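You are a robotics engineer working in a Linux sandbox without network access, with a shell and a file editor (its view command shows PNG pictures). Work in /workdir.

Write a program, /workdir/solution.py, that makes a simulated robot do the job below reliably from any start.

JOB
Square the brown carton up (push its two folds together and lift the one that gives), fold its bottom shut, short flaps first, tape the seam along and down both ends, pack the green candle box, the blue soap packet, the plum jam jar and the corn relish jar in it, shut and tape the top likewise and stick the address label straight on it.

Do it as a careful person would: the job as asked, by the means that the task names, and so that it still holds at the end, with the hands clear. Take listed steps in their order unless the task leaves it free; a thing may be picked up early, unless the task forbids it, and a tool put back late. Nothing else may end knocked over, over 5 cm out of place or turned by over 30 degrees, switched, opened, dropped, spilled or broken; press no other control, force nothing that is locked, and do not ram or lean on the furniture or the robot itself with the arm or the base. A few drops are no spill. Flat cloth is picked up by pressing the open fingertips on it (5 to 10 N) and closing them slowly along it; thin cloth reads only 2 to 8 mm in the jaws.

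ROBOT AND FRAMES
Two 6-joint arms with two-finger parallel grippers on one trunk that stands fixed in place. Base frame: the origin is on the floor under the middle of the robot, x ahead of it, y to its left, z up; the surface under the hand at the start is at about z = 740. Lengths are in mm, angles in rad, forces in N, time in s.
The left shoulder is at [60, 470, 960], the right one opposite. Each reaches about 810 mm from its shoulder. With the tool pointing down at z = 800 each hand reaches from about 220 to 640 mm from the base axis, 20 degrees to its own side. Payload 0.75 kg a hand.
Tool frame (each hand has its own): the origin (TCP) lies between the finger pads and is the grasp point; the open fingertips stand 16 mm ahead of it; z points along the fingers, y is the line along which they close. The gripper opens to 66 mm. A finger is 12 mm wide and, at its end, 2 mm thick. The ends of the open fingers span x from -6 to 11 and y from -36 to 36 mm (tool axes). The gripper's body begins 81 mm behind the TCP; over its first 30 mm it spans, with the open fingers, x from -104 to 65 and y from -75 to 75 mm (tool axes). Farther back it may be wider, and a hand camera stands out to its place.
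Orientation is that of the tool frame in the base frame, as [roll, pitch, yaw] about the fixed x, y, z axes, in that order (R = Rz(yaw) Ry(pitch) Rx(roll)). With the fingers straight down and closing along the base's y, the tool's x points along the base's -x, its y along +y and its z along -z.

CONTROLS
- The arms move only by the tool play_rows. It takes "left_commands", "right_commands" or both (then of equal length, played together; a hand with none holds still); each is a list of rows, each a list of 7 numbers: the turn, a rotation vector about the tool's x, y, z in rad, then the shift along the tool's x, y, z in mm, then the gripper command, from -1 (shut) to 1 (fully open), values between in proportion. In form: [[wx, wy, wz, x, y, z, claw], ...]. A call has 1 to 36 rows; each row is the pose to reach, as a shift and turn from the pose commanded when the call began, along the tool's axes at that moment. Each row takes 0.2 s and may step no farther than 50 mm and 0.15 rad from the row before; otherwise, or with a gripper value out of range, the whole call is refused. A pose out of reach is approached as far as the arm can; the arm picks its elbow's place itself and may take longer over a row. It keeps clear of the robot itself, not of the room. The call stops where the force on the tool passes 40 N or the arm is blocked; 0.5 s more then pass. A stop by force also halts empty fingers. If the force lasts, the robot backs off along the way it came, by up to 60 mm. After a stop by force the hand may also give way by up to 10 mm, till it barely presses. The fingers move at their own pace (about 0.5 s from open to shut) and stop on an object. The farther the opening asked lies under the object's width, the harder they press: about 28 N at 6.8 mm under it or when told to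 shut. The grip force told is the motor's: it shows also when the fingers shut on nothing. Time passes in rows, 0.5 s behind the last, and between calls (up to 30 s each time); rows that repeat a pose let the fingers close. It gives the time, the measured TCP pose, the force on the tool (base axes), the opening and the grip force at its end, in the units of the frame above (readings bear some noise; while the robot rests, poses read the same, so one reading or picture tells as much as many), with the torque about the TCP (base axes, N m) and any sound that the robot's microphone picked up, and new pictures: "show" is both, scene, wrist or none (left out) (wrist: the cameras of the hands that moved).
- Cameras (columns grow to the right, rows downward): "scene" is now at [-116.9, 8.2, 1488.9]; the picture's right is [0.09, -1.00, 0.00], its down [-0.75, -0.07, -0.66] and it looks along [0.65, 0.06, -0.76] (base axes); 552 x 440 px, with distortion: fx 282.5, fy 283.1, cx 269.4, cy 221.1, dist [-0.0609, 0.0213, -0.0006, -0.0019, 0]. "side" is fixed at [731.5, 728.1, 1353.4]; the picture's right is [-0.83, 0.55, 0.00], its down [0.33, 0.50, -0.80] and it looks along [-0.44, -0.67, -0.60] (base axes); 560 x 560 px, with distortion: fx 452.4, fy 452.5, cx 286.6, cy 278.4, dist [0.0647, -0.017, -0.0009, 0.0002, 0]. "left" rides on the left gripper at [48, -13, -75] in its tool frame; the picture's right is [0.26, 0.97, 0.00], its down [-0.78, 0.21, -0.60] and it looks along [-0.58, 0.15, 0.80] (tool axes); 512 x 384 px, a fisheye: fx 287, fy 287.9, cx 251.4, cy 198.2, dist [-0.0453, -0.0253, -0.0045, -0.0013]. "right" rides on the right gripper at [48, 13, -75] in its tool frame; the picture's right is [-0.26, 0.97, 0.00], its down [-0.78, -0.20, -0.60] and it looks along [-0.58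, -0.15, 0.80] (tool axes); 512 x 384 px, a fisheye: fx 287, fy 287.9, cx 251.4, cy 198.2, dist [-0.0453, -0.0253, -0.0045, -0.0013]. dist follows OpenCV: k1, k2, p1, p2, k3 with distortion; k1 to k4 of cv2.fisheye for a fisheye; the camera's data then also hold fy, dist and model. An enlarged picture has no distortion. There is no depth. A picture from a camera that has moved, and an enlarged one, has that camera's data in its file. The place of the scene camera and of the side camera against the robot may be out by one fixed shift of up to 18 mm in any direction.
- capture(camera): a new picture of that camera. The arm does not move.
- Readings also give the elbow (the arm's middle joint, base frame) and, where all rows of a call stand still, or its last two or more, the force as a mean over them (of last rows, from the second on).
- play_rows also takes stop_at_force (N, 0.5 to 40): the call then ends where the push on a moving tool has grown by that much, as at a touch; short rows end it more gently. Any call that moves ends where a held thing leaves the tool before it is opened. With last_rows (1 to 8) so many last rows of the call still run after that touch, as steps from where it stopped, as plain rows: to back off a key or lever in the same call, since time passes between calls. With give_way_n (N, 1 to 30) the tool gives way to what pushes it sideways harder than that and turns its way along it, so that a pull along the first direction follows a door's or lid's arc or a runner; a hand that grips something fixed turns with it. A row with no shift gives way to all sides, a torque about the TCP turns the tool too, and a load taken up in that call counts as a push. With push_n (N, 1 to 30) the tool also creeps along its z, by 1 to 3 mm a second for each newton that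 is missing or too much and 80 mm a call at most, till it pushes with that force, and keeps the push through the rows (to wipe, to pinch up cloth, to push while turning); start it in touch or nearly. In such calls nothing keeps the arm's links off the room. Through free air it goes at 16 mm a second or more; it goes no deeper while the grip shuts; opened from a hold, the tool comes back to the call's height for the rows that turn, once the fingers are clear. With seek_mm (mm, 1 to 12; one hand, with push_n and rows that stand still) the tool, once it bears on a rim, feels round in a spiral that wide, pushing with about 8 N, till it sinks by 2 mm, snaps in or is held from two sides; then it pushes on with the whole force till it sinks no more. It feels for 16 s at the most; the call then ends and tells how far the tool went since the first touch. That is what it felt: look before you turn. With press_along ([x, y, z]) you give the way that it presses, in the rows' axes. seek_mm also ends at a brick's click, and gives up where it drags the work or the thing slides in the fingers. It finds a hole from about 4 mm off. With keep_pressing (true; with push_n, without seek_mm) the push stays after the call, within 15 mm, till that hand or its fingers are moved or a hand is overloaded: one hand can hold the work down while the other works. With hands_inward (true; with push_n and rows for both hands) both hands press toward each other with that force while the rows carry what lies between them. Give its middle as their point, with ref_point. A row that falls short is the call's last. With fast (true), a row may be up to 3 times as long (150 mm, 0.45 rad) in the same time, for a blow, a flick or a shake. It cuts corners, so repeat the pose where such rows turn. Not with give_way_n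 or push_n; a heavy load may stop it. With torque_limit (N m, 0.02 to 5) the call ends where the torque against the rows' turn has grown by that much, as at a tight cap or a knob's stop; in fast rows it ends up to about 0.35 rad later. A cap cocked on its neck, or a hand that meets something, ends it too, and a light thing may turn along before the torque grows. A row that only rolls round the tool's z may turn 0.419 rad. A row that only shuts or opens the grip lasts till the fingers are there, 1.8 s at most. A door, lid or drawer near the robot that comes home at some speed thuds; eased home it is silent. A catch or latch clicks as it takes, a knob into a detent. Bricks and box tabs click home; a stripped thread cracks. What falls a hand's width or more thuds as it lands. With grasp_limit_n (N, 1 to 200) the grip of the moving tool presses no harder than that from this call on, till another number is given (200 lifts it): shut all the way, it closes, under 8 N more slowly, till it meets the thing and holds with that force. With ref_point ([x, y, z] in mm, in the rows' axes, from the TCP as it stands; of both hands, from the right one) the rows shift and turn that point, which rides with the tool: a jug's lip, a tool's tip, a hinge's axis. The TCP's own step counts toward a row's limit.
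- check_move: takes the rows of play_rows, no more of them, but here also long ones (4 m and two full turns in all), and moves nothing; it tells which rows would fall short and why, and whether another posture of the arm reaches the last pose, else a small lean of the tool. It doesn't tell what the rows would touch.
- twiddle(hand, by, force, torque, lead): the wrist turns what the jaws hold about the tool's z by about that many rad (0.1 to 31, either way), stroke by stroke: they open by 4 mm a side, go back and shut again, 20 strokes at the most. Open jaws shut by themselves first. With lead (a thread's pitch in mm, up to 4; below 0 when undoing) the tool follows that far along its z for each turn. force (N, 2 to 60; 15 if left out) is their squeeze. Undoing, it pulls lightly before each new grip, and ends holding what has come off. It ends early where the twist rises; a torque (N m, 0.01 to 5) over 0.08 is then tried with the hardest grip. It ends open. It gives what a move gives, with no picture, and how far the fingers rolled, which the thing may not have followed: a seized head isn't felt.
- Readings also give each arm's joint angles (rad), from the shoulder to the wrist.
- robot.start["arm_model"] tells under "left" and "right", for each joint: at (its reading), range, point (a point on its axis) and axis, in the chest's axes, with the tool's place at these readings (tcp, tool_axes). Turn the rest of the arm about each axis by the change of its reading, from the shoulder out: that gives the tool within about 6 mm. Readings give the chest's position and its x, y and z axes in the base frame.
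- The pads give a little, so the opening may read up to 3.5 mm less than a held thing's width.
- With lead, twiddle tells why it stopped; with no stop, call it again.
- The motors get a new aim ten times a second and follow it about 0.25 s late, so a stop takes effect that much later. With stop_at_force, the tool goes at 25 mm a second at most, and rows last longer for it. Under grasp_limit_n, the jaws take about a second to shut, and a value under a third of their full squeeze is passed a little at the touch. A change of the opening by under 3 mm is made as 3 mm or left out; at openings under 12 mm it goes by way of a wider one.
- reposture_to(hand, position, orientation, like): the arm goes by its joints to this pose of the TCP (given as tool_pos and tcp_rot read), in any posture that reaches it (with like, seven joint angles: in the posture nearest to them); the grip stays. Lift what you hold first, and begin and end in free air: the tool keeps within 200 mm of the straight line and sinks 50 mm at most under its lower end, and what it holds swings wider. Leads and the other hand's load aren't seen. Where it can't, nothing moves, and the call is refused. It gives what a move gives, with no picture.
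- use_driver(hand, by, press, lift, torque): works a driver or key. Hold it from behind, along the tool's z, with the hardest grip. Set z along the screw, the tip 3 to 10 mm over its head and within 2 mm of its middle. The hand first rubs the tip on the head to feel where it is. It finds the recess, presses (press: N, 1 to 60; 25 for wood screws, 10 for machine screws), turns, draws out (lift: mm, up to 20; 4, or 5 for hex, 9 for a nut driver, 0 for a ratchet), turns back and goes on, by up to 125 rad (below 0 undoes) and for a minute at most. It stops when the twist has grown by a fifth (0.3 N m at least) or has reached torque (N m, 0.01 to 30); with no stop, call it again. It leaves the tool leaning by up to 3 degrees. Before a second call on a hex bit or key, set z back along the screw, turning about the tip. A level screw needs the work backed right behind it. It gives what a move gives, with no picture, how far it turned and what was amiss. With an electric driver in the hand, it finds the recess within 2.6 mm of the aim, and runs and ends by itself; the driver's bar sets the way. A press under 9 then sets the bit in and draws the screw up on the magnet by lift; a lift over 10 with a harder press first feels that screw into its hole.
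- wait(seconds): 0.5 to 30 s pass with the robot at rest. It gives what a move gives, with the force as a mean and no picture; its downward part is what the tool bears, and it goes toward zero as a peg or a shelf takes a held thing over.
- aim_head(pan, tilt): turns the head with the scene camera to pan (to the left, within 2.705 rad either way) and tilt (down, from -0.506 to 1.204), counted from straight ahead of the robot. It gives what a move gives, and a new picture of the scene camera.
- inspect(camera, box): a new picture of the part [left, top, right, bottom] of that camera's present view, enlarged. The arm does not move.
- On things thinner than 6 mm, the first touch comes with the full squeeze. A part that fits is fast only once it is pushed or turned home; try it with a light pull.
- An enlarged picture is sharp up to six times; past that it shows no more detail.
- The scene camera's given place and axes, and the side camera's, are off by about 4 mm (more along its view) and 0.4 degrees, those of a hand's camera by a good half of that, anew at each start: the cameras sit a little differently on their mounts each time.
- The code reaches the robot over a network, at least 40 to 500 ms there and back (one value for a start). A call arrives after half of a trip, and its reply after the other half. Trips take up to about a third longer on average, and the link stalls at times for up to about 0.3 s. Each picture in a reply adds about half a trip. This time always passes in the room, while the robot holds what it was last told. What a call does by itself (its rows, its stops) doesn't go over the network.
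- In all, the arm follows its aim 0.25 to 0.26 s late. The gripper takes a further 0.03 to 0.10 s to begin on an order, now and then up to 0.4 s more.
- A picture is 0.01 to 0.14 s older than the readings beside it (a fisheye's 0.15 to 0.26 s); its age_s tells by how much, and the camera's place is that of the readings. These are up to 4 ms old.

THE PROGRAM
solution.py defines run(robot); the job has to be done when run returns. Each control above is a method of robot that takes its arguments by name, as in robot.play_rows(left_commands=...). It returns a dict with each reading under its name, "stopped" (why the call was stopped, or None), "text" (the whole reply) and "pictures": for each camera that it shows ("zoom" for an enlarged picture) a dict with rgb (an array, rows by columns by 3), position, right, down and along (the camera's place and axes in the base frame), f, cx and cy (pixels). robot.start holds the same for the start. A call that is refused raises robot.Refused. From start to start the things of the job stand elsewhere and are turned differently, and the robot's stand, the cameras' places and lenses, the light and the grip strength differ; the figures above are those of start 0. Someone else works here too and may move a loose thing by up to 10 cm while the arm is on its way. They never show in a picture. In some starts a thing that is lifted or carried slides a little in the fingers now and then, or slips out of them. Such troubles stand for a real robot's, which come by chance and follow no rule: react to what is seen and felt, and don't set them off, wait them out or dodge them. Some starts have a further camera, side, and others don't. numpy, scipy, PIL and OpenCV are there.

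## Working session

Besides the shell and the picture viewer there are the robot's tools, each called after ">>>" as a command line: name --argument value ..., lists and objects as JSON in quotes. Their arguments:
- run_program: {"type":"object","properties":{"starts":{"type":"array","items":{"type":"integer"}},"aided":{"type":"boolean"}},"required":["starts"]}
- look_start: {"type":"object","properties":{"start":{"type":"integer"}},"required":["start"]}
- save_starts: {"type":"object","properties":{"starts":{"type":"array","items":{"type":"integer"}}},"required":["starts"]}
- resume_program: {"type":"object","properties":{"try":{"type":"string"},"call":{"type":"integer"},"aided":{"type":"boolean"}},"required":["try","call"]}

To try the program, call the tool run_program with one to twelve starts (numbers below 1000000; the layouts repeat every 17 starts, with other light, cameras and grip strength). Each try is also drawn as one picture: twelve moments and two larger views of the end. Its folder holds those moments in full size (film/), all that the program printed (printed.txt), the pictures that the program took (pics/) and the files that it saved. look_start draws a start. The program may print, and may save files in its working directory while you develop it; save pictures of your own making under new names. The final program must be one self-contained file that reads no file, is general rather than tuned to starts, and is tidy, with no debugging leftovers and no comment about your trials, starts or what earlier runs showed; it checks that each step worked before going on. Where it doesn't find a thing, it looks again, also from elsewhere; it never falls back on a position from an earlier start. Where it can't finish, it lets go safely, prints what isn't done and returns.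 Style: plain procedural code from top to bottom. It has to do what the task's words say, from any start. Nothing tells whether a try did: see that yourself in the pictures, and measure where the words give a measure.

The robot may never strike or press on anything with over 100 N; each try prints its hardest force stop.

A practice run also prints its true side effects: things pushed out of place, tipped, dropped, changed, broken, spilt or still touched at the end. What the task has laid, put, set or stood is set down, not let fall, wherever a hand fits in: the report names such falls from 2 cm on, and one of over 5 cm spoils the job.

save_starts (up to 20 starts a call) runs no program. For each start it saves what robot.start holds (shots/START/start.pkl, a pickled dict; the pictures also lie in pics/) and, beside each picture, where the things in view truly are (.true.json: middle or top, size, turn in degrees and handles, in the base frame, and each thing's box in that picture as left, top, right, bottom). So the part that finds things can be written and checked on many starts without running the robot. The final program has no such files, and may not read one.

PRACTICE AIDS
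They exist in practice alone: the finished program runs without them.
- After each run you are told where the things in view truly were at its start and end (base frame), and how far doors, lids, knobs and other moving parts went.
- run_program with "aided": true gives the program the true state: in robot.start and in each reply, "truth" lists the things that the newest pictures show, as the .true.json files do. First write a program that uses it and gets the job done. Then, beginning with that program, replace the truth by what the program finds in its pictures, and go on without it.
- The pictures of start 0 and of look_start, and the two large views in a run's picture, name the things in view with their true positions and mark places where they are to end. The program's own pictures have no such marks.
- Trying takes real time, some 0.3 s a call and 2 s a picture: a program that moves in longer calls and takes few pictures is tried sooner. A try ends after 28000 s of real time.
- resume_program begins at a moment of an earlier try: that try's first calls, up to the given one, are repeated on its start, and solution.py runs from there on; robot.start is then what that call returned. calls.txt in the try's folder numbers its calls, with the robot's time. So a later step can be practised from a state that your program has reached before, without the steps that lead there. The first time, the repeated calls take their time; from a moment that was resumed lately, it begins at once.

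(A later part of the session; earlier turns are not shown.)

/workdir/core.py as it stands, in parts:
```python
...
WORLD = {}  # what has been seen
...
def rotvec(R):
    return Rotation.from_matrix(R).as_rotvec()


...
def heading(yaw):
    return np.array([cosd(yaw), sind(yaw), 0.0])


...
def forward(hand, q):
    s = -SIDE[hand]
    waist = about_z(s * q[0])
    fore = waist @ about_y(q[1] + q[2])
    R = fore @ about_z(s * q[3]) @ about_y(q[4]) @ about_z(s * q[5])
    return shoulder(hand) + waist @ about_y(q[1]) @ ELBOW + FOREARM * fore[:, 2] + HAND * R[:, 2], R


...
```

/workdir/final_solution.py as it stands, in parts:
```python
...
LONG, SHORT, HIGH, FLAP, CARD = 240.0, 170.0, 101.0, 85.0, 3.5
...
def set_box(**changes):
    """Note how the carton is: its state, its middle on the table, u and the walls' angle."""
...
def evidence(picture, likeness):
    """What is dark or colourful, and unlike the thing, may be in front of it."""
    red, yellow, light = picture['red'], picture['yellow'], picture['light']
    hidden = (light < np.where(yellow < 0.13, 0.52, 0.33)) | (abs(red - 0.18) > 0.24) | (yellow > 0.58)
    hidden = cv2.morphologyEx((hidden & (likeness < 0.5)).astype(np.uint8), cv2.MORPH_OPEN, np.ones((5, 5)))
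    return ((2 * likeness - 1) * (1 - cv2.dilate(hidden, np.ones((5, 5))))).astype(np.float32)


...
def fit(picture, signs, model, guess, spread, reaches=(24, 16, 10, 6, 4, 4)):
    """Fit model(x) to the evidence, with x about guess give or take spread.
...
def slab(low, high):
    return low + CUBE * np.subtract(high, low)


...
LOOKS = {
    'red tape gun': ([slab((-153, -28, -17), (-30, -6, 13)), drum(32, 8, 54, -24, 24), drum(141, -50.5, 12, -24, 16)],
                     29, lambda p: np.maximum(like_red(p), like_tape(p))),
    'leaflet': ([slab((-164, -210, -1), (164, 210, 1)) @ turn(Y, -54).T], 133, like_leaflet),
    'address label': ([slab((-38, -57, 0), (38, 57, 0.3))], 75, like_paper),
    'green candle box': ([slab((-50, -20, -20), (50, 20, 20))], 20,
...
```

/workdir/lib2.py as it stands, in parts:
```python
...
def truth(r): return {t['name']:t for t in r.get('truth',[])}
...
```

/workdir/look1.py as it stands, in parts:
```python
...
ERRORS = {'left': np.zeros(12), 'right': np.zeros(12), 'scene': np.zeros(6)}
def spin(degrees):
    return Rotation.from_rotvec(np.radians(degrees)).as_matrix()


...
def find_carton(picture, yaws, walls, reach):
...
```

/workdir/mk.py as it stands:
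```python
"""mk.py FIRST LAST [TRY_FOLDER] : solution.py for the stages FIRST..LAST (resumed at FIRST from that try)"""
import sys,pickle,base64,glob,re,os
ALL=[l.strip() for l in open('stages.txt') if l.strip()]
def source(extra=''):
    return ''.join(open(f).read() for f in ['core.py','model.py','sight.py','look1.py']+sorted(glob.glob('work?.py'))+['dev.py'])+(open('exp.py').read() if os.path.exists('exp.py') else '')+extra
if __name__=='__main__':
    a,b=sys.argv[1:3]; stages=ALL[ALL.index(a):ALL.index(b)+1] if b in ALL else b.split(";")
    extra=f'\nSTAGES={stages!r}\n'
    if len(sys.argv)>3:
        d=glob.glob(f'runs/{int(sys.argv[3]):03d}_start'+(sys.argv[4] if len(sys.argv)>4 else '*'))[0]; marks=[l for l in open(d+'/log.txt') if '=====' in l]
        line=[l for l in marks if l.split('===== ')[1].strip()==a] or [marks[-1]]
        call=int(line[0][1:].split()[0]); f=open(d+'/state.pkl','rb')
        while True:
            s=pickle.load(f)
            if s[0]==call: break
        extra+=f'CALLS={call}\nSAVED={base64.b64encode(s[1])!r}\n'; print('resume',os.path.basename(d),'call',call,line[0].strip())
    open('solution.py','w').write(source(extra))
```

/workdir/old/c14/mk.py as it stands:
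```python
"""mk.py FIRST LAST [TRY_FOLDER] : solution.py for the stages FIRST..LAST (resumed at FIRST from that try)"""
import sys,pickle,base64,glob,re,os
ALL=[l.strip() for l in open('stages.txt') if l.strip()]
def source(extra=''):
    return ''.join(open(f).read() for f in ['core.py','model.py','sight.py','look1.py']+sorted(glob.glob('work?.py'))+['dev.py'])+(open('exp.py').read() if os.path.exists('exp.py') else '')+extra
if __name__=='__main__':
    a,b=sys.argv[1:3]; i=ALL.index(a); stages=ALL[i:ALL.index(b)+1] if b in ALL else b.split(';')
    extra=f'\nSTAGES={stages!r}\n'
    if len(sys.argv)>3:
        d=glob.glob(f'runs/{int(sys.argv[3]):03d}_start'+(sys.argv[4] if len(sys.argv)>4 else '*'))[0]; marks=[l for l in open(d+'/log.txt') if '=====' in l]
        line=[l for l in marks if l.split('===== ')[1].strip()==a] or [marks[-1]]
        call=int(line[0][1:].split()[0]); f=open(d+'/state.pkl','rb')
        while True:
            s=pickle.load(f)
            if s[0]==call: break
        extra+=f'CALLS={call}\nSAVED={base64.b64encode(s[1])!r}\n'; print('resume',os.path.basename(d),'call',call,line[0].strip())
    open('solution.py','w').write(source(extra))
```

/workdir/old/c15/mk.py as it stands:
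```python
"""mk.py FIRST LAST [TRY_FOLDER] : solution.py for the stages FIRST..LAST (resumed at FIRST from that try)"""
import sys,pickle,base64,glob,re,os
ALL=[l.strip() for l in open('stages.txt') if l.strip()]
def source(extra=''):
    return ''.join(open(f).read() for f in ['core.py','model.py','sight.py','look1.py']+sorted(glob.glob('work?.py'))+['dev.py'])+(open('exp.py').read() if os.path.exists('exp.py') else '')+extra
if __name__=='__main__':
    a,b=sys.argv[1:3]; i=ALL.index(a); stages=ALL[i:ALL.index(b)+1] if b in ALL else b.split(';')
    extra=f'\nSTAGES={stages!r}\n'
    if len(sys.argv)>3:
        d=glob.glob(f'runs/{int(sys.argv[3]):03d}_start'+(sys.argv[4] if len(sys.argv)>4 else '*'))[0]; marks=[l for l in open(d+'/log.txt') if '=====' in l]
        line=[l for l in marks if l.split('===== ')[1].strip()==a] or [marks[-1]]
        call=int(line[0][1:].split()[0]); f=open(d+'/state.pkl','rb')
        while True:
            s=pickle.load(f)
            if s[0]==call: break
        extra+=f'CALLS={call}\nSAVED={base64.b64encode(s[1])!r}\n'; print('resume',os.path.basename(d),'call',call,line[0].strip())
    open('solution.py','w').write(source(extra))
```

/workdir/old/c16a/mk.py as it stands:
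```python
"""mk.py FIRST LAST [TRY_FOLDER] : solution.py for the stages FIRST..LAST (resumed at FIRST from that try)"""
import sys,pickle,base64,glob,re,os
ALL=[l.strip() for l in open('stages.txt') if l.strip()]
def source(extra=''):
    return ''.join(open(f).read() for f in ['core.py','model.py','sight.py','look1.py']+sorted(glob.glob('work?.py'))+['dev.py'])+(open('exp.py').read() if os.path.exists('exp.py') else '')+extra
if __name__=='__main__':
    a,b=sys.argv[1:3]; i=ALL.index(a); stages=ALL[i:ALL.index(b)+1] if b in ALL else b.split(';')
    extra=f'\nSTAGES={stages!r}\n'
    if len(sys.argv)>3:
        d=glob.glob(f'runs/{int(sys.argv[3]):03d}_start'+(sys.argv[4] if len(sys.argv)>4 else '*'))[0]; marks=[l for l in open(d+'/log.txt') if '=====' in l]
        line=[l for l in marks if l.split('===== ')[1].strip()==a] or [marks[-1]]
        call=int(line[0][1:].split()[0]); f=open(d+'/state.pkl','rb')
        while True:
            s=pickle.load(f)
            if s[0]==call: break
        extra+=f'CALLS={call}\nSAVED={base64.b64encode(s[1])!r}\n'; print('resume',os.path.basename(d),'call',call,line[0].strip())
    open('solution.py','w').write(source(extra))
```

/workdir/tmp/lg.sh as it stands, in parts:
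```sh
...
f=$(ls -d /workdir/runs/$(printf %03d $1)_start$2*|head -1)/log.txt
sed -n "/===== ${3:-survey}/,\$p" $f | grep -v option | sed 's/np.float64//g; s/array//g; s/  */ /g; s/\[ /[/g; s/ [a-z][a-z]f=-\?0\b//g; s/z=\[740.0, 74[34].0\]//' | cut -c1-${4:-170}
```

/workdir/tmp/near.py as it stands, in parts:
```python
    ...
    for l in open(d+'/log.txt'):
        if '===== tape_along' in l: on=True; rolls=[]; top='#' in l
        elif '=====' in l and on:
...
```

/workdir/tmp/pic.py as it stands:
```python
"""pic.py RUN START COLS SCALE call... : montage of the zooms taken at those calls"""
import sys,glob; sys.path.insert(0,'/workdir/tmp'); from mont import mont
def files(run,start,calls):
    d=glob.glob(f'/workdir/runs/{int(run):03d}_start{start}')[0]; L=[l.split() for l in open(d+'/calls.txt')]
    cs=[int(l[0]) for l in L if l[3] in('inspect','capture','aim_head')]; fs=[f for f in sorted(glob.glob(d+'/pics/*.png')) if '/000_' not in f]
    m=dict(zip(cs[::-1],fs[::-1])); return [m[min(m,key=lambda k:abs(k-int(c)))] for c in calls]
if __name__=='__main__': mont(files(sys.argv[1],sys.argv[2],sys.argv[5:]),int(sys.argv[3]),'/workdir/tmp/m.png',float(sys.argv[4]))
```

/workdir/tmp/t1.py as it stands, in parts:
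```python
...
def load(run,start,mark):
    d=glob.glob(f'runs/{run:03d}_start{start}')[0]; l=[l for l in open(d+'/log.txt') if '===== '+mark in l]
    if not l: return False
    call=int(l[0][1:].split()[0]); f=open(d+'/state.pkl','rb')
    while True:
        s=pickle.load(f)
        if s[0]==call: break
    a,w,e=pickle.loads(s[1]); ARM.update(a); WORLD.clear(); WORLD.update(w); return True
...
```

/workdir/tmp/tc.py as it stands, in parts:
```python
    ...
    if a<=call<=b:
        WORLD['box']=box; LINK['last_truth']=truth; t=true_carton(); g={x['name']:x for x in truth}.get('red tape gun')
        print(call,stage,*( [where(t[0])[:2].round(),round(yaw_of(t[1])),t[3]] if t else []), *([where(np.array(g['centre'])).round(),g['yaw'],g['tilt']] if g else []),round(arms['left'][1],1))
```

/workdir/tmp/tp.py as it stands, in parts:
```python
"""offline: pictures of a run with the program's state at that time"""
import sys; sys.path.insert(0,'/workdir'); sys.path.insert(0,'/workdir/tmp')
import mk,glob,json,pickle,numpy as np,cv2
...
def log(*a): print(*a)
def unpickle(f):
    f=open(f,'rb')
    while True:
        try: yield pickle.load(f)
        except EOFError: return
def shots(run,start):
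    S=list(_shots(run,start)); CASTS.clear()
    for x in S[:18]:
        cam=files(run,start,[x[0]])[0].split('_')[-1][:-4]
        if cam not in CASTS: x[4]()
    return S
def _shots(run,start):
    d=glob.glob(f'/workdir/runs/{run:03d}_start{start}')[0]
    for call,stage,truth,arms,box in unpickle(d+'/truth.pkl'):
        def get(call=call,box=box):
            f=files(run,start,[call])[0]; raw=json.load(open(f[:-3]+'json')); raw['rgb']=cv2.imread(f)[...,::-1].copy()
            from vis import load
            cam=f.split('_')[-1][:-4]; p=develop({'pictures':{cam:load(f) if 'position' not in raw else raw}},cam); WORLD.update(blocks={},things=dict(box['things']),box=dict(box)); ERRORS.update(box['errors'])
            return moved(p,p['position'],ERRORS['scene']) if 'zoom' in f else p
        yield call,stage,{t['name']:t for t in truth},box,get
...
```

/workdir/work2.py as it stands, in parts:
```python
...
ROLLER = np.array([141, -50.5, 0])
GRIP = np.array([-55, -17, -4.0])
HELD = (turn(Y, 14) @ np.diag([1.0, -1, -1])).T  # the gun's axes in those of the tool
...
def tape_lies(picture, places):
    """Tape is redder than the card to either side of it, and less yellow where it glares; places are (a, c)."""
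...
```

```bash
cd /workdir && cat > tmp/hg.py <<'EOF'
"""multi-start fit of the held gun, offline"""
import sys,re,time; sys.path.insert(0,'/workdir/tmp')
from tp import *
run=int(sys.argv[1])
parts = [*LOOKS['red tape gun'][0][:2], slab((32, -50, -24), (125, -40, 24))]
for start in map(int,sys.argv[2:]):
    d=f'/workdir/runs/{run:03d}_start{start}'
    calls=[int(l[1:].split()[0]) for l in open(d+'/log.txt') if '  held [' in l]
    S={s[0]:s for s in shots(run,start)}; A={c:a for c,_,_,a,_ in unpickle(d+'/truth.pkl')}
    for call in calls:
        picture=S[call][4](); q,g,(p0,R0)=A[call]['left']; off=np.radians(ERRORS['left'][:6])
        true,read=forward('left',q),forward('left',q-off); position,R=p0+true[0]-read[0],true[1]@read[1].T@R0
        offset,held=S[call][3]['hold']; t=S[call][2]['red tape gun']
        model=lambda x:[position + (x[:3] + (part - GRIP) @ (spin(x[3:]) @ HELD).T) @ R.T for part in parts]
        signs = evidence(picture, LOOKS['red tape gun'][2](picture))
        last = np.r_[offset - held @ (ROLLER - GRIP), np.degrees(rotvec(held @ HELD.T))]
        ff=lambda g:fit(picture, signs, model, g, [5, 4, 6, 3, 8, 3], (40, 30, 20, 12, 8, 5, 4, 4))
        def err(x):
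            h=spin(x[3:])@HELD; P=lambda v: position+R@(x[:3]+h@(v-GRIP)); return np.linalg.norm(P(np.zeros(3))-t['centre'])
        t0=time.time(); a=ff(last - np.clip(last / 2, -5, 5)); t1=time.time()-t0
        F=[ff([s,0,z,0,0,0]) for s,z in ((0,0),(25,0),(50,0),(75,0),(-25,0),(0,25),(25,25),(0,-20))]
        b=max(F,key=lambda f:f[2])
        print(start,call,a[0].round().astype(int),f'{a[2]:.2f} e{err(a[0]):.0f} |',[f[2] for f in F].index(b[2]),b[0].round().astype(int),f'{b[2]:.2f} e{err(b[0]):.0f}','**' if abs(err(b[0])-err(a[0]))>5 else '',f'{t1:.2f}s')
EOF
export OMP_NUM_THREADS=1; python3 tmp/hg.py 97 78 80 68 79 84 51 72 74 > tmp/hg.out; grep -c . tmp/hg.out; grep '\*\*' tmp/hg.out; grep '^80\|^68' tmp/hg.out | cut -c1-120
```

```text
130
78 249 [ 3 -7  4  0  0 -3] 0.48 e31 | 1 [29 -4  4  0 -6  2] 0.74 e10 ** 0.01s
78 252 [ 3 -7  3 -1 -2 -2] 0.52 e29 | 1 [29 -4  4 -1 -6  1] 0.76 e9 ** 0.01s
78 255 [ 5 -8  1  0 -1 -2] 0.51 e29 | 1 [29 -4  4 -1 -6  1] 0.73 e10 ** 0.01s
78 260 [ 6 -9  0  1 -2 -4] 0.47 e35 | 2 [48  1  9 -1 -6 -2] 0.73 e15 ** 0.01s
78 264 [ 6 -9 -1  2 -3 -4] 0.45 e34 | 2 [48  0  9 -1 -6 -2] 0.68 e16 ** 0.01s
78 266 [  8 -10  -2   3  -5  -3] 0.47 e33 | 2 [48  0 10 -1 -6 -2] 0.75 e15 ** 0.01s
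78 271 [  8 -10  -3   3  -2  -4] 0.40 e42 | 2 [50 -2  7 -1 -6 -1] 0.73 e10 ** 0.01s
78 273 [  7 -10  -2   2  -2  -4] 0.40 e42 | 2 [50 -2  6 -2 -6 -1] 0.74 e11 ** 0.01s
78 281 [ 7 -9  0  1 -7 -3] 0.09 e39 | 2 [ 53 -10   3  -3  -5 -10] 0.71 e9 ** 0.01s
78 314 [51  0  4  1 -7  0] 0.63 e7 | 3 [65 -8 -3  2 -7  0] 0.65 e21 ** 0.01s
78 318 [49  2  5  1 -7  1] 0.62 e6 | 1 [37  9 11  0 -7  1] 0.63 e17 ** 0.01s
78 323 [47  4  6  1 -7  1] 0.64 e7 | 6 [31 13 14  0 -7  1] 0.64 e23 ** 0.01s
78 337 [50  1  2  2 -5  2] 0.66 e8 | 1 [48 -5 -1  3 -5  2] 0.64 e15 ** 0.01s
78 426 [ 3 -1  3  1 -7  0] 0.63 e8 | 4 [-11   9  12   0  -7   1] 0.66 e16 ** 0.01s
78 430 [ 2  0  4  1 -7  0] 0.61 e6 | 1 [15 -7 -3  2 -7 -1] 0.65 e21 ** 0.01s
78 534 [ 5  2  3  1 -8  1] 0.62 e6 | 5 [-2  7  8  0 -8  1] 0.64 e13 ** 0.01s
78 538 [ 4  3  4  1 -8  1] 0.61 e7 | 1 [17 -5 -4  2 -8  1] 0.64 e17 ** 0.01s
78 604 [ 4 -3  2 -5 -1  1] 0.63 e10 | 6 [23  5 18 -3  3 -2] 0.65 e25 ** 0.01s
80 196 [ 3 -3  0 -1  1  0] 0.72 e9 | 1 [20  3  7 -2  2 -1] 0.74 e20 ** 0.01s
80 201 [ 3 -2  0 -1  1  0] 0.69 e8 | 6 [24  7 10 -1  3 -2] 0.75 e24 ** 0.01s
80 237 [ 8  3  1  2 -6  2] 0.57 e12 | 1 [18 -3 -5  2 -6  2] 0.57 e22 ** 0.01s
80 467 [-2 -9 19 -2  4  5] 0.60 e23 | 6 [25 -1 33 -2  6  2] 0.77 e14 ** 0.01s
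80 472 [  1 -10  25  -1   6   5] 0.68 e20 | 6 [24  0 33 -2  7  2] 0.73 e12 ** 0.01s
68 265 [ 1  1 -7  2 -5  2] 0.59 e7 | 1 [ 13  -6 -14   2  -4   1] 0.60 e15 ** 0.01s
68 496 [ 9 -2 -8  0 -9  1] 0.67 e11 | 6 [24  9  5 -1 -6 -2] 0.71 e22 ** 0.01s
68 524 [ 4  1 -7  2 -9  1] 0.63 e7 | 5 [-6  7 -1  1 -9  2] 0.65 e15 ** 0.01s
79 227 [ 6 -4 -1 -4  4  1] 0.64 e11 | 6 [26  5 14 -2  8 -2] 0.66 e23 ** 0.01s
79 230 [ 7 -3  0 -4  3  1] 0.73 e12 | 6 [25  5 10 -2  6 -3] 0.70 e22 ** 0.01s
79 264 [ 5 -1 -4  1 -6  2] 0.48 e4 | 1 [15 -5 -9  2 -6  3] 0.54 e14 ** 0.01s
79 268 [ 2  0 -2  0 -5  1] 0.42 e2 | 4 [-11   9   7   0  -6   2] 0.45 e20 ** 0.01s
79 285 [ 2  2 -1  1 -5  1] 0.45 e5 | 4 [-9 10  7  0 -6  2] 0.48 e21 ** 0.01s
79 299 [ 3  3  0  1 -5  1] 0.45 e6 | 1 [15 -4 -9  2 -5  1] 0.47 e13 ** 0.01s
79 301 [ 2  3  0  1 -5  1] 0.47 e6 | 1 [16 -4 -8  2 -5  1] 0.48 e12 ** 0.01s
84 243 [  4   2 -11   0  -1   0] 0.49 e4 | 1 [ 13  -3 -16   1  -1   0] 0.55 e15 ** 0.01s
84 475 [ 5 -2 -9  0  0  0] 0.60 e12 | 1 [23  4 -4 -2  1 -1] 0.69 e28 ** 0.01s
84 478 [  5  -3 -10   0   0   1] 0.57 e12 | 1 [24  4 -4 -2  1 -1] 0.64 e28 ** 0.01s
84 485 [  6  -3 -12   0  -2   0] 0.68 e9 | 6 [24  8 -4 -1  0 -4] 0.75 e23 ** 0.01s
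84 487 [  7  -4 -12   0  -2  -1] 0.70 e9 | 1 [21  5 -6 -2  0 -3] 0.77 e18 ** 0.01s
84 516 [ 5  4 -9  1 -2  1] 0.65 e5 | 5 [-4 10 -3  0 -2  1] 0.65 e13 ** 0.01s
84 584 [  5  -2 -10   0   1   0] 0.59 e12 | 6 [27  7  0 -2  4 -3] 0.67 e32 ** 0.01s
84 594 [  6  -2 -13   0  -3   0] 0.67 e10 | 6 [24  9 -4 -1 -1 -3] 0.76 e24 ** 0.01s
84 596 [  7  -2 -13   0  -3   0] 0.66 e10 | 1 [21  6 -5 -2  0 -2] 0.67 e19 ** 0.01s
51 265 [ 4 -1 -1  2 -6  1] 0.56 e4 | 1 [14 -7 -6  2 -6  1] 0.58 e13 ** 0.01s
51 268 [ 2  0  0  1 -7  1] 0.58 e4 | 4 [-14   9   8   0  -7   1] 0.59 e24 ** 0.01s
51 482 [ 7 -1 -7 -2 -2  0] 0.75 e13 | 1 [22  3  0 -2 -1 -2] 0.75 e25 ** 0.01s
51 486 [ 9 -2 -6 -1 -3  0] 0.78 e13 | 6 [27  6  5 -1  0 -3] 0.81 e29 ** 0.01s
51 488 [ 9 -1 -5 -2 -2 -1] 0.76 e14 | 6 [27  6  6 -1  0 -3] 0.80 e30 ** 0.01s
51 494 [ 11  -2  -8  -1 -11   0] 0.72 e10 | 1 [23  4 -1  0 -9 -2] 0.74 e19 ** 0.01s
51 496 [ 11  -2  -8  -2 -10   1] 0.70 e10 | 1 [21  4  1 -2 -8 -2] 0.70 e17 ** 0.01s
72 219 [ 3 -2 -1 -1 -2  1] 0.65 e10 | 6 [23  8  8 -2  0 -2] 0.77 e23 ** 0.01s
72 223 [ 3 -2 -1 -1 -2  1] 0.68 e10 | 6 [22  9  8 -2  0 -3] 0.76 e22 ** 0.01s
72 261 [ 4  2 -4  1 -5  1] 0.65 e10 | 1 [15 -5 -9  2 -5  0] 0.65 e22 ** 0.01s
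72 264 [ 3  3 -3  1 -5  1] 0.63 e10 | 1 [ 16  -4 -10   2  -5   0] 0.65 e23 ** 0.01s
72 484 [ 4 -1 -1 -2 -2  1] 0.74 e10 | 1 [20  4  6 -2 -1  0] 0.83 e20 ** 0.01s
72 494 [  7  -2  -2   0 -10   0] 0.73 e10 | 6 [23  8  7  0 -9 -3] 0.78 e16 ** 0.01s
72 496 [  7  -3  -2   0 -10   0] 0.64 e11 | 6 [24  8 11 -1 -7 -3] 0.68 e18 ** 0.01s
72 526 [  4   3  -3   1 -11   1] 0.64 e10 | 1 [ 15  -5  -9   2 -11   1] 0.65 e21 ** 0.01s
74 246 [ 2  0 -1  0 -4  1] 0.65 e11 | 1 [16  8  5 -2 -3 -1] 0.78 e18 ** 0.01s
74 248 [ 2  0 -1  0 -4  1] 0.62 e11 | 1 [15  8  6 -2 -3 -1] 0.73 e17 ** 0.01s
74 289 [ 0  3 -8  1 -7  0] 0.54 e11 | 1 [ 14  -5 -14   2  -7   0] 0.54 e26 ** 0.01s
74 504 [ 2  2  0 -2  0  1] 0.79 e12 | 6 [22 11 11 -2  3 -2] 0.80 e25 ** 0.01s
74 510 [ 2  1 -1  0 -6  0] 0.70 e11 | 6 [19 11  8  0 -4 -3] 0.76 e18 ** 0.01s
74 512 [ 2  0 -2  0 -6  0] 0.64 e12 | 6 [20 11 10 -1 -3 -4] 0.70 e18 ** 0.01s
80 196 [ 3 -3  0 -1  1  0] 0.72 e9 | 1 [20  3  7 -2  2 -1] 0.74 e20 ** 0.01s
80 201 [ 3 -2  0 -1  1  0] 0.69 e8 | 6 [24  7 10 -1  3 -2] 0.75 e24 ** 0.01s
80 208 [ 7 -3 -1 -1 -4  0] 0.75 e9 | 1 [17  4  5 -1 -3 -3] 0.79 e12  0.01s
80 211 [ 8 -2 -1 -2 -3 -1] 0.74 e10 | 5 [12  1  3  0 -3 -2] 0.75 e9  0.01s
80 237 [ 8  3  1  2 -6  2] 0.57 e12 | 1 [18 -3 -5  2 -6  2] 0.57 e22 ** 0.01s
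80 242 [ 7  4  2  1 -6  3] 0.56 e11 | 7 [10  2  0  1 -6  2] 0.54 e13  0.01s
80 258 [ 8  2  2  2 -6  5] 0.71 e10 | 0 [ 7  0  1  2 -6  5] 0.72 e10  0.01s
80 467 [-2 -9 19 -2  4  5] 0.60 e23 | 6 [25 -1 33 -2  6  2] 0.77 e14 ** 0.01s
80 472 [  1 -10  25  -1   6   5] 0.68 e20 | 6 [24  0 33 -2  7  2] 0.73 e12 ** 0.01s
68 224 [ 6 -2 -6 -1 -3  0] 0.81 e15 | 0 [ 6 -2 -6 -1 -3  0] 0.81 e15  0.01s
68 227 [ 7 -1 -6 -2 -2 -1] 0.79 e15 | 5 [ 9  2 -2  0 -1 -3] 0.81 e14  0.01s
68 233 [ 9 -2 -9 -1 -5 -1] 0.73 e12 | 7 [  6  -4 -11  -2  -5   0] 0.73 e12  0.01s
68 235 [ 8 -2 -9 -1 -4 -1] 0.74 e11 | 7 [  4  -4 -11  -2  -3  -1] 0.74 e12  0.01s
68 262 [ 2  0 -9  2 -5  1] 0.61 e7 | 7 [ 3 -1 -9  2 -5  1] 0.61 e7  0.01s
68 265 [ 1  1 -7  2 -5  2] 0.59 e7 | 1 [ 13  -6 -14   2  -4   1] 0.60 e15 ** 0.01s
68 280 [  7  -1 -13   0  -8  -5] 0.65 e13 | 5 [  8   1 -12   0  -8  -5] 0.66 e11  0.01s
68 480 [ 6 -1 -7 -2  0  1] 0.75 e14 | 0 [ 6 -1 -7 -2  0  1] 0.75 e14  0.01s
68 482 [ 7 -2 -6 -2 -1  1] 0.81 e15 | 0 [ 5 -2 -6 -1 -1  1] 0.79 e13  0.01s
68 485 [ 8 -1 -6 -2 -1  1] 0.81 e14 | 5 [11  1 -2 -1  0  0] 0.82 e15  0.01s
68 493 [  9  -2  -8   0 -10   1] 0.79 e11 | 0 [  8  -3  -8   1 -10   1] 0.75 e11  0.01s
68 496 [ 9 -2 -8  0 -9  1] 0.67 e11 | 6 [24  9  5 -1 -6 -2] 0.71 e22 ** 0.01s
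68 524 [ 4  1 -7  2 -9  1] 0.63 e7 | 5 [-6  7 -1  1 -9  2] 0.65 e15 ** 0.01s
68 527 [ 2  2 -5  2 -9  1] 0.65 e7 | 0 [ 0  3 -4  2 -9  1] 0.66 e8  0.01s
68 541 [  8  -1 -11   1 -12  -5] 0.58 e13 | 7 [  7  -4 -12   1 -12  -5] 0.64 e15  0.01s
```

```bash
cd /workdir && sed -n '276,328p' runs/097_start80/log.txt | grep -v option | sed 's/np.float64//g; s/  */ /g' | cut -c1-200; cat work4.py
```

```text
[458 970.4] ===== tape_near_end() #
[459 976.8] roller [-152. 24. 6.] lag [-4, 2, 21] F [-3, -5, 3] 21.6 
[467 984.8] held [-2. -9. 19. -2. 4. 5.] m 0.60 roller [-158. 1. -9.] err c [-3. 20. 9.] h [-9. 28. 12.]
[472 989.9] held [ 1. -10. 25. -1. 6. 5.] m 0.68 roller [-169. -0. -15.] err c [-4. 17. 8.] h [-7. 22. 9.]
[473 992.5] roller [-141. 3. -38.] lag [1, 1, -1] F [3, 4, 7] 21.6 
[474 992.5] !! ['stopped in row 5 (left hand): the held thing left the tool; the commanded pose is now the measured one']
[474 994.9] TROUBLE stopped in row 5 (left hand): the held thing left the tool; the commanded pose is now the measured one seal:2236 tape_seam:1814 g:2369 tape_near_end:1712 roll:1663 move:282 play:27
[480 1008.0] !! ["left hand out of reach, approached as far as the arm can: row 19 (row 19: the arm can't take that pose from this posture; short by 8.0 mm and 0.035 rad)"]
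[482 1018.8] marks [4835. 5221. 3440.]
[483 1018.8] look [375. -3.] yaw 44 wall 91 m 0.79 err [-3. 8. -0. 3.] 
[484 1018.8] saw tape [264. 82. -87.] m 0.00
[485 1018.8] saw tape [650. 806. -16.] m 0.11
[486 1018.8] saw tape [212. -37. -56.] m 0.31
[486 1018.8] ===== fold_long_flaps() #
[489 1032.9] look [375. -3.] yaw 44 wall 92 m 0.81 err [-6. 5. -0. 1.] btf=53 ftf=53 ltf=90 rtf=88
[494 1043.6] folded l: e=[ 1.8 -1.1 9.7] F=[-2. 0. 11.] gap=0 r: e=[ 4.3 13.2 34.8] F=[1. 0. 4.] gap=0
[495 1043.6] true [381. -9.] yaw 44 wall 91 btf=68 ftf=90 ltf=90 rtf=90
[502 1054.0] holding l: e=[ 1.7 -1.1 9.7] F=[-2. 1. 8.] gap=0 r: e=[ 3.2 7.5 33.1] F=[2. 1. 3.] gap=66
[504 1056.1] look [376. -4.] yaw 44 wall 92 m 0.89 err [-5. 5. -0. 1.] btf=71 ftf=73 ltf=90 rtf=89
[504 1056.1] marks [8321. 8272. 6875.]
[504 1056.1] TROUBLE the long flaps are not held shut seal:2235 g:2369 fold_long_flaps:1541 hold_seam:1534
[511 1073.7] marks [4898. 5169. 3394.]
[512 1073.7] look [375. -4.] yaw 44 wall 92 m 0.76 err [-3. 7. 0. 4.] 
[513 1073.7] saw tape [199. -54. -19.] m 0.26
[514 1073.7] saw tape [201. -55. -19.] m 0.36
[514 1073.7] ===== fold_long_flaps() #
[517 1087.3] look [375. -4.] yaw 44 wall 92 m 0.79 err [-6. 4. 0. 2.] btf=53 ftf=53 ltf=90 rtf=88
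[522 1097.9] folded l: e=[-1.2 -2.5 10. ] F=[-4. 4. 10.] gap=0 r: e=[-0.8 10.8 26.6] F=[-1. -1. 4.] gap=0
[523 1097.9] true [381. -9.] yaw 44 wall 91 btf=75 ftf=90 ltf=90 rtf=90
[530 1108.1] holding l: e=[-1.1 -2.6 9.9] F=[-5. 2. 10.] gap=0 r: e=[-2.7 4.4 25.7] F=[2. 3. 4.] gap=66
[532 1110.2] look [376. -4.] yaw 44 wall 92 m 0.91 err [-5. 4. 0. 1.] btf=78 ftf=79 ltf=90 rtf=89
[532 1110.2] marks [8451. 8202. 6870.]
[532 1110.2] ===== take_gun() #
[532 1110.2] TROUBLE the left hand cannot reach [143. -54. 831.] seal:2236 tape_seam:1813 g:2369 take_gun:1623 grip:1599 approach:527 choose:2310 choose:456
[539 1127.7] marks [4871. 5243. 3468.]
[540 1127.7] look [376. -4.] yaw 44 wall 92 m 0.74 err [-2. 8. -0. 4.] 
[541 1127.7] saw tape [199. -54. -20.] m 0.25
[542 1127.7] saw tape [222. -25. -87.] m 0.43
[542 1127.7] ===== fold_long_flaps() #
[545 1141.3] look [375. -4.] yaw 44 wall 92 m 0.78 err [-6. 4. 0. 1.] btf=53 ftf=53 ltf=90 rtf=88
[550 1151.7] folded l: e=[-1. -4.3 9.9] F=[-5. 5. 11.] gap=0 r: e=[ 2.8 15.5 36.4] F=[1. 0. 4.] gap=0
[551 1151.7] true [381. -9.] yaw 44 wall 91 btf=68 ftf=90 ltf=90 rtf=90
[558 1162.0] holding l: e=[-0.9 -4.4 9.8] F=[-5. 5. 11.] gap=0 r: e=[-1. 8.6 33.1] F=[2. 2. 4.] gap=66
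[560 1164.1] look [377. -4.] yaw 44 wall 92 m 0.89 err [-5. 5. -0. 1.] btf=72 ftf=71 ltf=90 rtf=89
[560 1164.1] marks [8295. 8303. 6893.]
[560 1164.1] TROUBLE the long flaps are not held shut seal:2235 g:2369 fold_long_flaps:1541 hold_seam:1534
[566 1181.6] TROUBLE given up


# ------------------------------------------------------ the top and the label

LABEL_PLACE = -39.0  # across the carton


def far_flap_keys(azimuth, lean, flip):
    """The shut left fingers fold the far flap and hold it on their own side of the seam."""
    R = slanting(azimuth, lean, flip)
    keys = [tips_at(on_short_flap(1, b, r, fold), R, 0)
            for fold, b, r in ((0, 0, 66), (25, 0, 62), (45, 5, 58), (70, 18, 56), (90, 28, 55), (102, 28, 55))]
    return [shifted(keys[0], 25 * box_axes()[0] + 8 * Z), *keys, shifted(keys[-1], 110 * Z + 10 * box_axes()[1])]


def shut_top():
    """The goods lie under the far flap, so that one is held until the back flap covers it."""
    keys = approach({'left': lambda: [far_flap_keys(azimuth, lean, flip) for azimuth in (215, 235)
                                      for lean in (35, 28) for flip in (1, -1)],
                     'right': lambda: [creasing_keys(-1, 0, 170, roll, flip)
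                                       for roll in (0, 10, -10, -20) for flip in (1, -1)]}, look_at_carton)
    half = len(keys['right']) // 2 + 1
    play({h: k[1:7] for h, k in keys.items()}, step=6)
    set_box(folds=[-40, 95, -40, 92])
    note('short flaps'); peek()
    move('right', *keys['right'][7:half], step=6)
    move('right', *keys['right'][half:], step=10)
    back = approach({'right': lambda: [back_flap_keys(-45)]}, look_at_carton, ('carton',))['right']
    move('right', *back[1:-5], step=7)
    set_box(folds=[-40, 90, 88, 92])
    note('back flap'); peek()
    move('left', keys['left'][-1], step=15)
    front = approach({'left': lambda: front_flap_options(-45)}, look_at_carton)['left']
    move('left', *front[1:], step=7)
    hold_seam(back[-5:])


def label_key(centre, yaw, slant, flip, tilt, opening):
    """The key that has the flat label by the right corner of its free end."""
    right, ahead = heading(yaw), heading(yaw + 90)
    R = axes((ahead * sind(slant) - right * cosd(slant)) * cosd(tilt) - Z * sind(tilt), flip * Z)
    return tips_at(centre - 43 * ahead + 16 * right, R, opening)


def labelling_keys(slant, tilt, flip):
    centre, yaw = WORLD['things']['address label']
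    pinch, ahead = label_key(centre, yaw, slant, flip, tilt, 36), heading(yaw + 90)
    there = label_key(at(0, LABEL_PLACE, 0), yaw_of(WORLD['box']['u']) - 90, slant, flip, 4, 0)
    return [shifted(pinch, -45 * pinch[1][:, 2] * [1, 1, 0] - 15 * ahead), pinch, shifted(pinch, 10 * Z - 10 * ahead, 0),
            shifted(pinch, 40 * Z - 20 * ahead, 0), shifted(pinch, 130 * Z - 20 * ahead, 0),
            shifted(there, 110 * Z), shifted(there, 75 * Z), shifted(there, 10 * Z)]


def pressing_options():
    """Two left fingertips press on each quarter of the label."""
    places = [at(a, LABEL_PLACE + b, -6) for a, b in ((28, 10), (-28, 10), (-28, -20), (28, -20))]
    return [[tips_at(place + up * Z, R, 27) for place in places for up in (32, 0, 32)]
            for R in (slanting(-90, lean, flip) for lean in (15, 25, 35) for flip in (1, -1))]


def label_slip(centre, yaw):
    """See how the label, which droops from the fingers, is shifted and turned from where it should be."""
    def model(x):
        ends = np.cumsum([-57 * Y, *[28.5 * turn(X, -share * x[3]) @ Y for share in (0, 0.7, 1.1, 1.25)]], 0)
        strips = np.array([[end + 38 * s * X for end in ends[i:i + 2] for s in (1, -1)] for i in range(4)])
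        return list(centre + [x[0], x[1], 0] + strips @ (turn(Z, yaw + x[2]) @ turn(Y, x[4])).T)

    picture = zoom(centre, 140)
    x, _, match = fit(picture, evidence(picture, like_paper(picture)), model, [0, 0, 0, 24, -4], [8, 8, 8, 6, 2],
                      (40, 30, 20, 12, 8, 5, 4, 4))
    log('   label in hand', x, round(match, 2))
    if match < 0.3:
        raise Trouble('the label is not in the fingers')
    return np.append(x[:2] - np.clip(x[:2], -5, 5), 0), x[2]


def check_label():
    picture, yaw = look_at_carton(), yaw_of(WORLD['box']['u']) - 90
    up = (RIM['upright'] + 2 - TABLE - LOOKS['address label'][1]) * Z
    x, match, _ = locate(picture, 2 * like_paper(picture) - 1, lambda x: [thing_parts('address label', x)[0] + up],
                         [(*at(0, LABEL_PLACE, 0)[:2], yaw + more) for more in (0, -15, 15)], [30, 30, 15], 40)
    log('   label on top', where(np.r_[x[:2], 0])[:2], round(x[2] - yaw, 1), round(match, 2))
    if match < 0.5 or abs(x[2] - yaw) > 8:
        raise Trouble('the label is not straight on the carton')


def lay_label():
    """The right hand lays the label down from its far end on; the left one holds it while the right lets go."""
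    park('left')
    keys = approach({'right': lambda: [labelling_keys(slant, tilt, flip) for tilt in (10, 22, 30)
                                       for slant in (25, 10, 40, 2) for flip in (1, -1)]},
                    lambda: look_at('address label'), ('carton', 'arm', 'feeder'))['right']
    planned, yaw = at(0, LABEL_PLACE, 0), yaw_of(WORLD['box']['u'])
    move('right', keys[1], step=10)
    settle('right'); see_label('at')
    jaws('right', 0); note('shut')
    move('right', *keys[2:5], step=10)
    move('right', *keys[5:7], step=16)
    settle('right'); see_label('over')
    shift, twist = label_slip(planned + 75 * Z, yaw - 90)
    look_at_carton()
    u, n = box_axes()
    R = turn(Z, yaw_of(u) - yaw - twist)
    laid = at(0, LABEL_PLACE, 0) + R @ (keys[7][0] - planned - shift), R @ keys[7][1], 0
    move('right', *[shifted(laid, (up - 10) * Z + up**2 / 170 * u) for up in (70, 55, 40, 25, 10)], step=6); see_label('up 10')
    press = approach({'left': pressing_options}, look_at_carton, ('carton',))['left']
    move('left', press[1], step=8)
    bear('left', 14); see_label('held')
    move('right', shifted(aim('right'), 8 * Z, 16), shifted(aim('right'), 8 * Z, 16))
    withdraw('right', 60, step=8); see_label('gone')
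    park('right')
    ease('left')
    move('left', press[2], step=10)


def press_label():
    keys = approach({'left': pressing_options}, look_at_carton)['left']
    for i in range(0, len(keys), 3):
        move('left', *keys[i:i + 2], step=10)
        bear('left', 11)
        ease('left')
        move('left', keys[i + 2], step=15)
    withdraw('left', 50)
    park('left'); see_label('end')
    check_label()
```

```bash
cd /workdir && cat > tmp/nt.py <<'EOF'
"""near tab as seen at the first look of tape_along, and at the final check"""
import sys,re,os; sys.path.insert(0,'/workdir/tmp')
from tp import *
import tp
for run in map(int,sys.argv[1:]):
  for d in sorted(glob.glob(f'/workdir/runs/{run:03d}_start*')):
    start=int(d.split('start')[1]); L=open(d+'/log.txt').read().split('\n'); S=None
    for i,l in enumerate(L):
        if '===== tape_along' in l:
            S=S or {s[0]:s for s in shots(run,start)}
            call=int([m for m in L[i:] if '] look' in m][0][1:].split()[0])
            p=S[call][4](); x,m,_=find_carton(p,(0,),(0,),40); set_box(middle=x[:2],u=heading(x[3]),wall=x[4])
            fin=[m for m in L[i:] if '   tape [' in m]
            tp.log=lambda *a: print(run,start,call,WORLD['box']['state'][:2],a[1],'final',re.sub(' +',' ',fin[0].split('tape')[1])[:16] if fin else '', 'presses',sum('roller' in m and 'held' not in m for m in L[max(j for j in range(i) if 'tape_near_end' in L[j]):i])//2-1)
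            tape_lies(p,[(-LONG/2-CARD,c) for c in (-10,-30,-50)])
EOF
export OMP_NUM_THREADS=1; python3 tmp/nt.py 97 96 95 2>&1 | tail -70
```

```text
Traceback (most recent call last):
  File "/workdir/tmp/nt.py", line 3, in <module>
    from tp import *
  File "/workdir/tmp/tp.py", line 5, in <module>
    exec(compile(mk.source(),'sol','exec'))
    ~~~~^^^^^^^^^^^^^^^^^^^^^^^^^^^^^^^^^^^
  File "sol", line 8, in <module>
    f=open(f,'rb')
  File "scipy/spatial/_ckdtree.pyx", line 11, in init scipy.spatial._ckdtree
  File "/workdir/tmp/nt.py", line 10, in <module>
    S=S or {s[0]:s for s in shots(run,start)}
                            ^^^^^
NameError: name 'shots' is not defined
```

```bash
cd /workdir && mv tmp/nt.py tmp/ntab.py; rm -f tmp/__pycache__/nt.*; export OMP_NUM_THREADS=1; python3 tmp/ntab.py 97 96 95 94 2>&1 | tail -70
```

```text
97 51 230 st [-26.   6.  17.] final  [17. 17. 17. 15 presses 1
97 51 492 up [10. 23. 22.] final  [13. 13. 12. 17 presses 1
97 68 231 st [-8.  3.  9.] final  [21. 20. 19. 15 presses 1
97 68 489 up [14. 12. 12.] final  [15. 14. 14. 18 presses 1
97 72 227 st [-27. -12.   7.] final  [18. 19. 18. 12 presses 1
97 72 491 up [ 9. 26. 22.] final  [14. 14. 12. 13 presses 1
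97 74 252 st [-24.   9.  11.] final  [20. 19. 20. 11 presses 1
97 74 508 up [23. 22. 15.] final  [14. 15. 12. 11 presses 1
97 75 207 st [  5. -18.   7.] final  [19. 19. 19. 15 presses 1
97 75 465 up [23. 20. 20.] final  [14. 15. 13. 16 presses 1
97 78 277 st [-38. -39. -11.] final  [22. 4. -0. 14. presses -1
97 78 393 st [ 9.  0. 19.] final  [19. 3. -0. 13. presses 1
97 78 501 st [ 5.  0. 17.] final  [14. 0. 0. 12.  presses 1
97 78 611 st [19. -5.  2.] final  presses 1
97 79 234 st [-2.  0. 15.] final  [ 0. -0. 1. 8.  presses 1
97 80 205 st [ 5. 14. 17.] final  [17. 16. 17. 12 presses 1
97 81 222 st [-20.   8.  20.] final  [19. 20. 19. 16 presses 1
97 81 475 up [22. 20. 15.] final  [14. 15. 14. 18 presses 1
97 83 279 st [  9. -20.  10.] final  [20. 21. 20. 14 presses 1
97 83 542 up [20. 19. 12.] final  [16. 14. 15. 16 presses 1
97 84 211 st [-34.   1.  15.] final  [17. 17. 17. 15 presses 1
97 84 482 up [-2. 19. 14.] final  [18. 18. 17. 16 presses 1
97 84 591 up [24. 24. 23.] final  [16. 16. 14. 17 presses 1
94 51 262 st [-24.   6.  18.] final  [20. 20. 19. 15 presses 1
94 52 213 st [-25.   9.   9.] final  [18. 19. 18. 10 presses 1
94 52 464 up [24. 21. 14.] final  [15. 16. 14. 13 presses 1
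94 53 215 st [-21.  10.  22.] final  [22. 22. 22. 10 presses 1
94 53 488 up [10. 24. 16.] final  [16. 16. 14. 12 presses 1
94 54 241 st [-27.   7.  15.] final  [17. 17. 16. 14 presses 1
94 54 490 up [23. 20. 13.] final  [14. 14. 13. 16 presses 1
94 56 236 st [13.  2. 12.] final  [13. 12. 12. 12 presses 1
94 56 497 up [16.  9. 10.] final  [11. 11. 10. 13 presses 1
94 57 239 st [-26. -11.   6.] final  [19. 17. 17. 12 presses 1
94 57 483 up [23. 21. 15.] final  [13. 15. 14. 13 presses 1
94 59 268 st [10. 20. 21.] final  [20. 20. 20. 13 presses 1
94 59 533 up [ 7. 22. 18.] final  [22. 22. 21. 15 presses 1
94 60 229 st [ 9. 19. 20.] final  [21. 21. 22. 11 presses 1
94 60 482 up [12. 14. 13.] final  [15. 15. 15. 13 presses 1
94 61 237 st [-22.   9.  21.] final  [22. 21. 22. 14 presses 1
94 61 491 up [ 9. 24. 23.] final  [12. 12. 14. 14 presses 1
94 65 220 st [-24.   7.  18.] final  [19. 18. 16. 13 presses 1
94 65 476 up [18. 21. 14.] final  [16. 15. 14. 17 presses 1
94 66 226 st [-25. -25.   9.] final  [21. 21. 21. 16 presses 1
94 66 473 up [20. 18. 14.] final  [14. 13. 12. 18 presses 1
```

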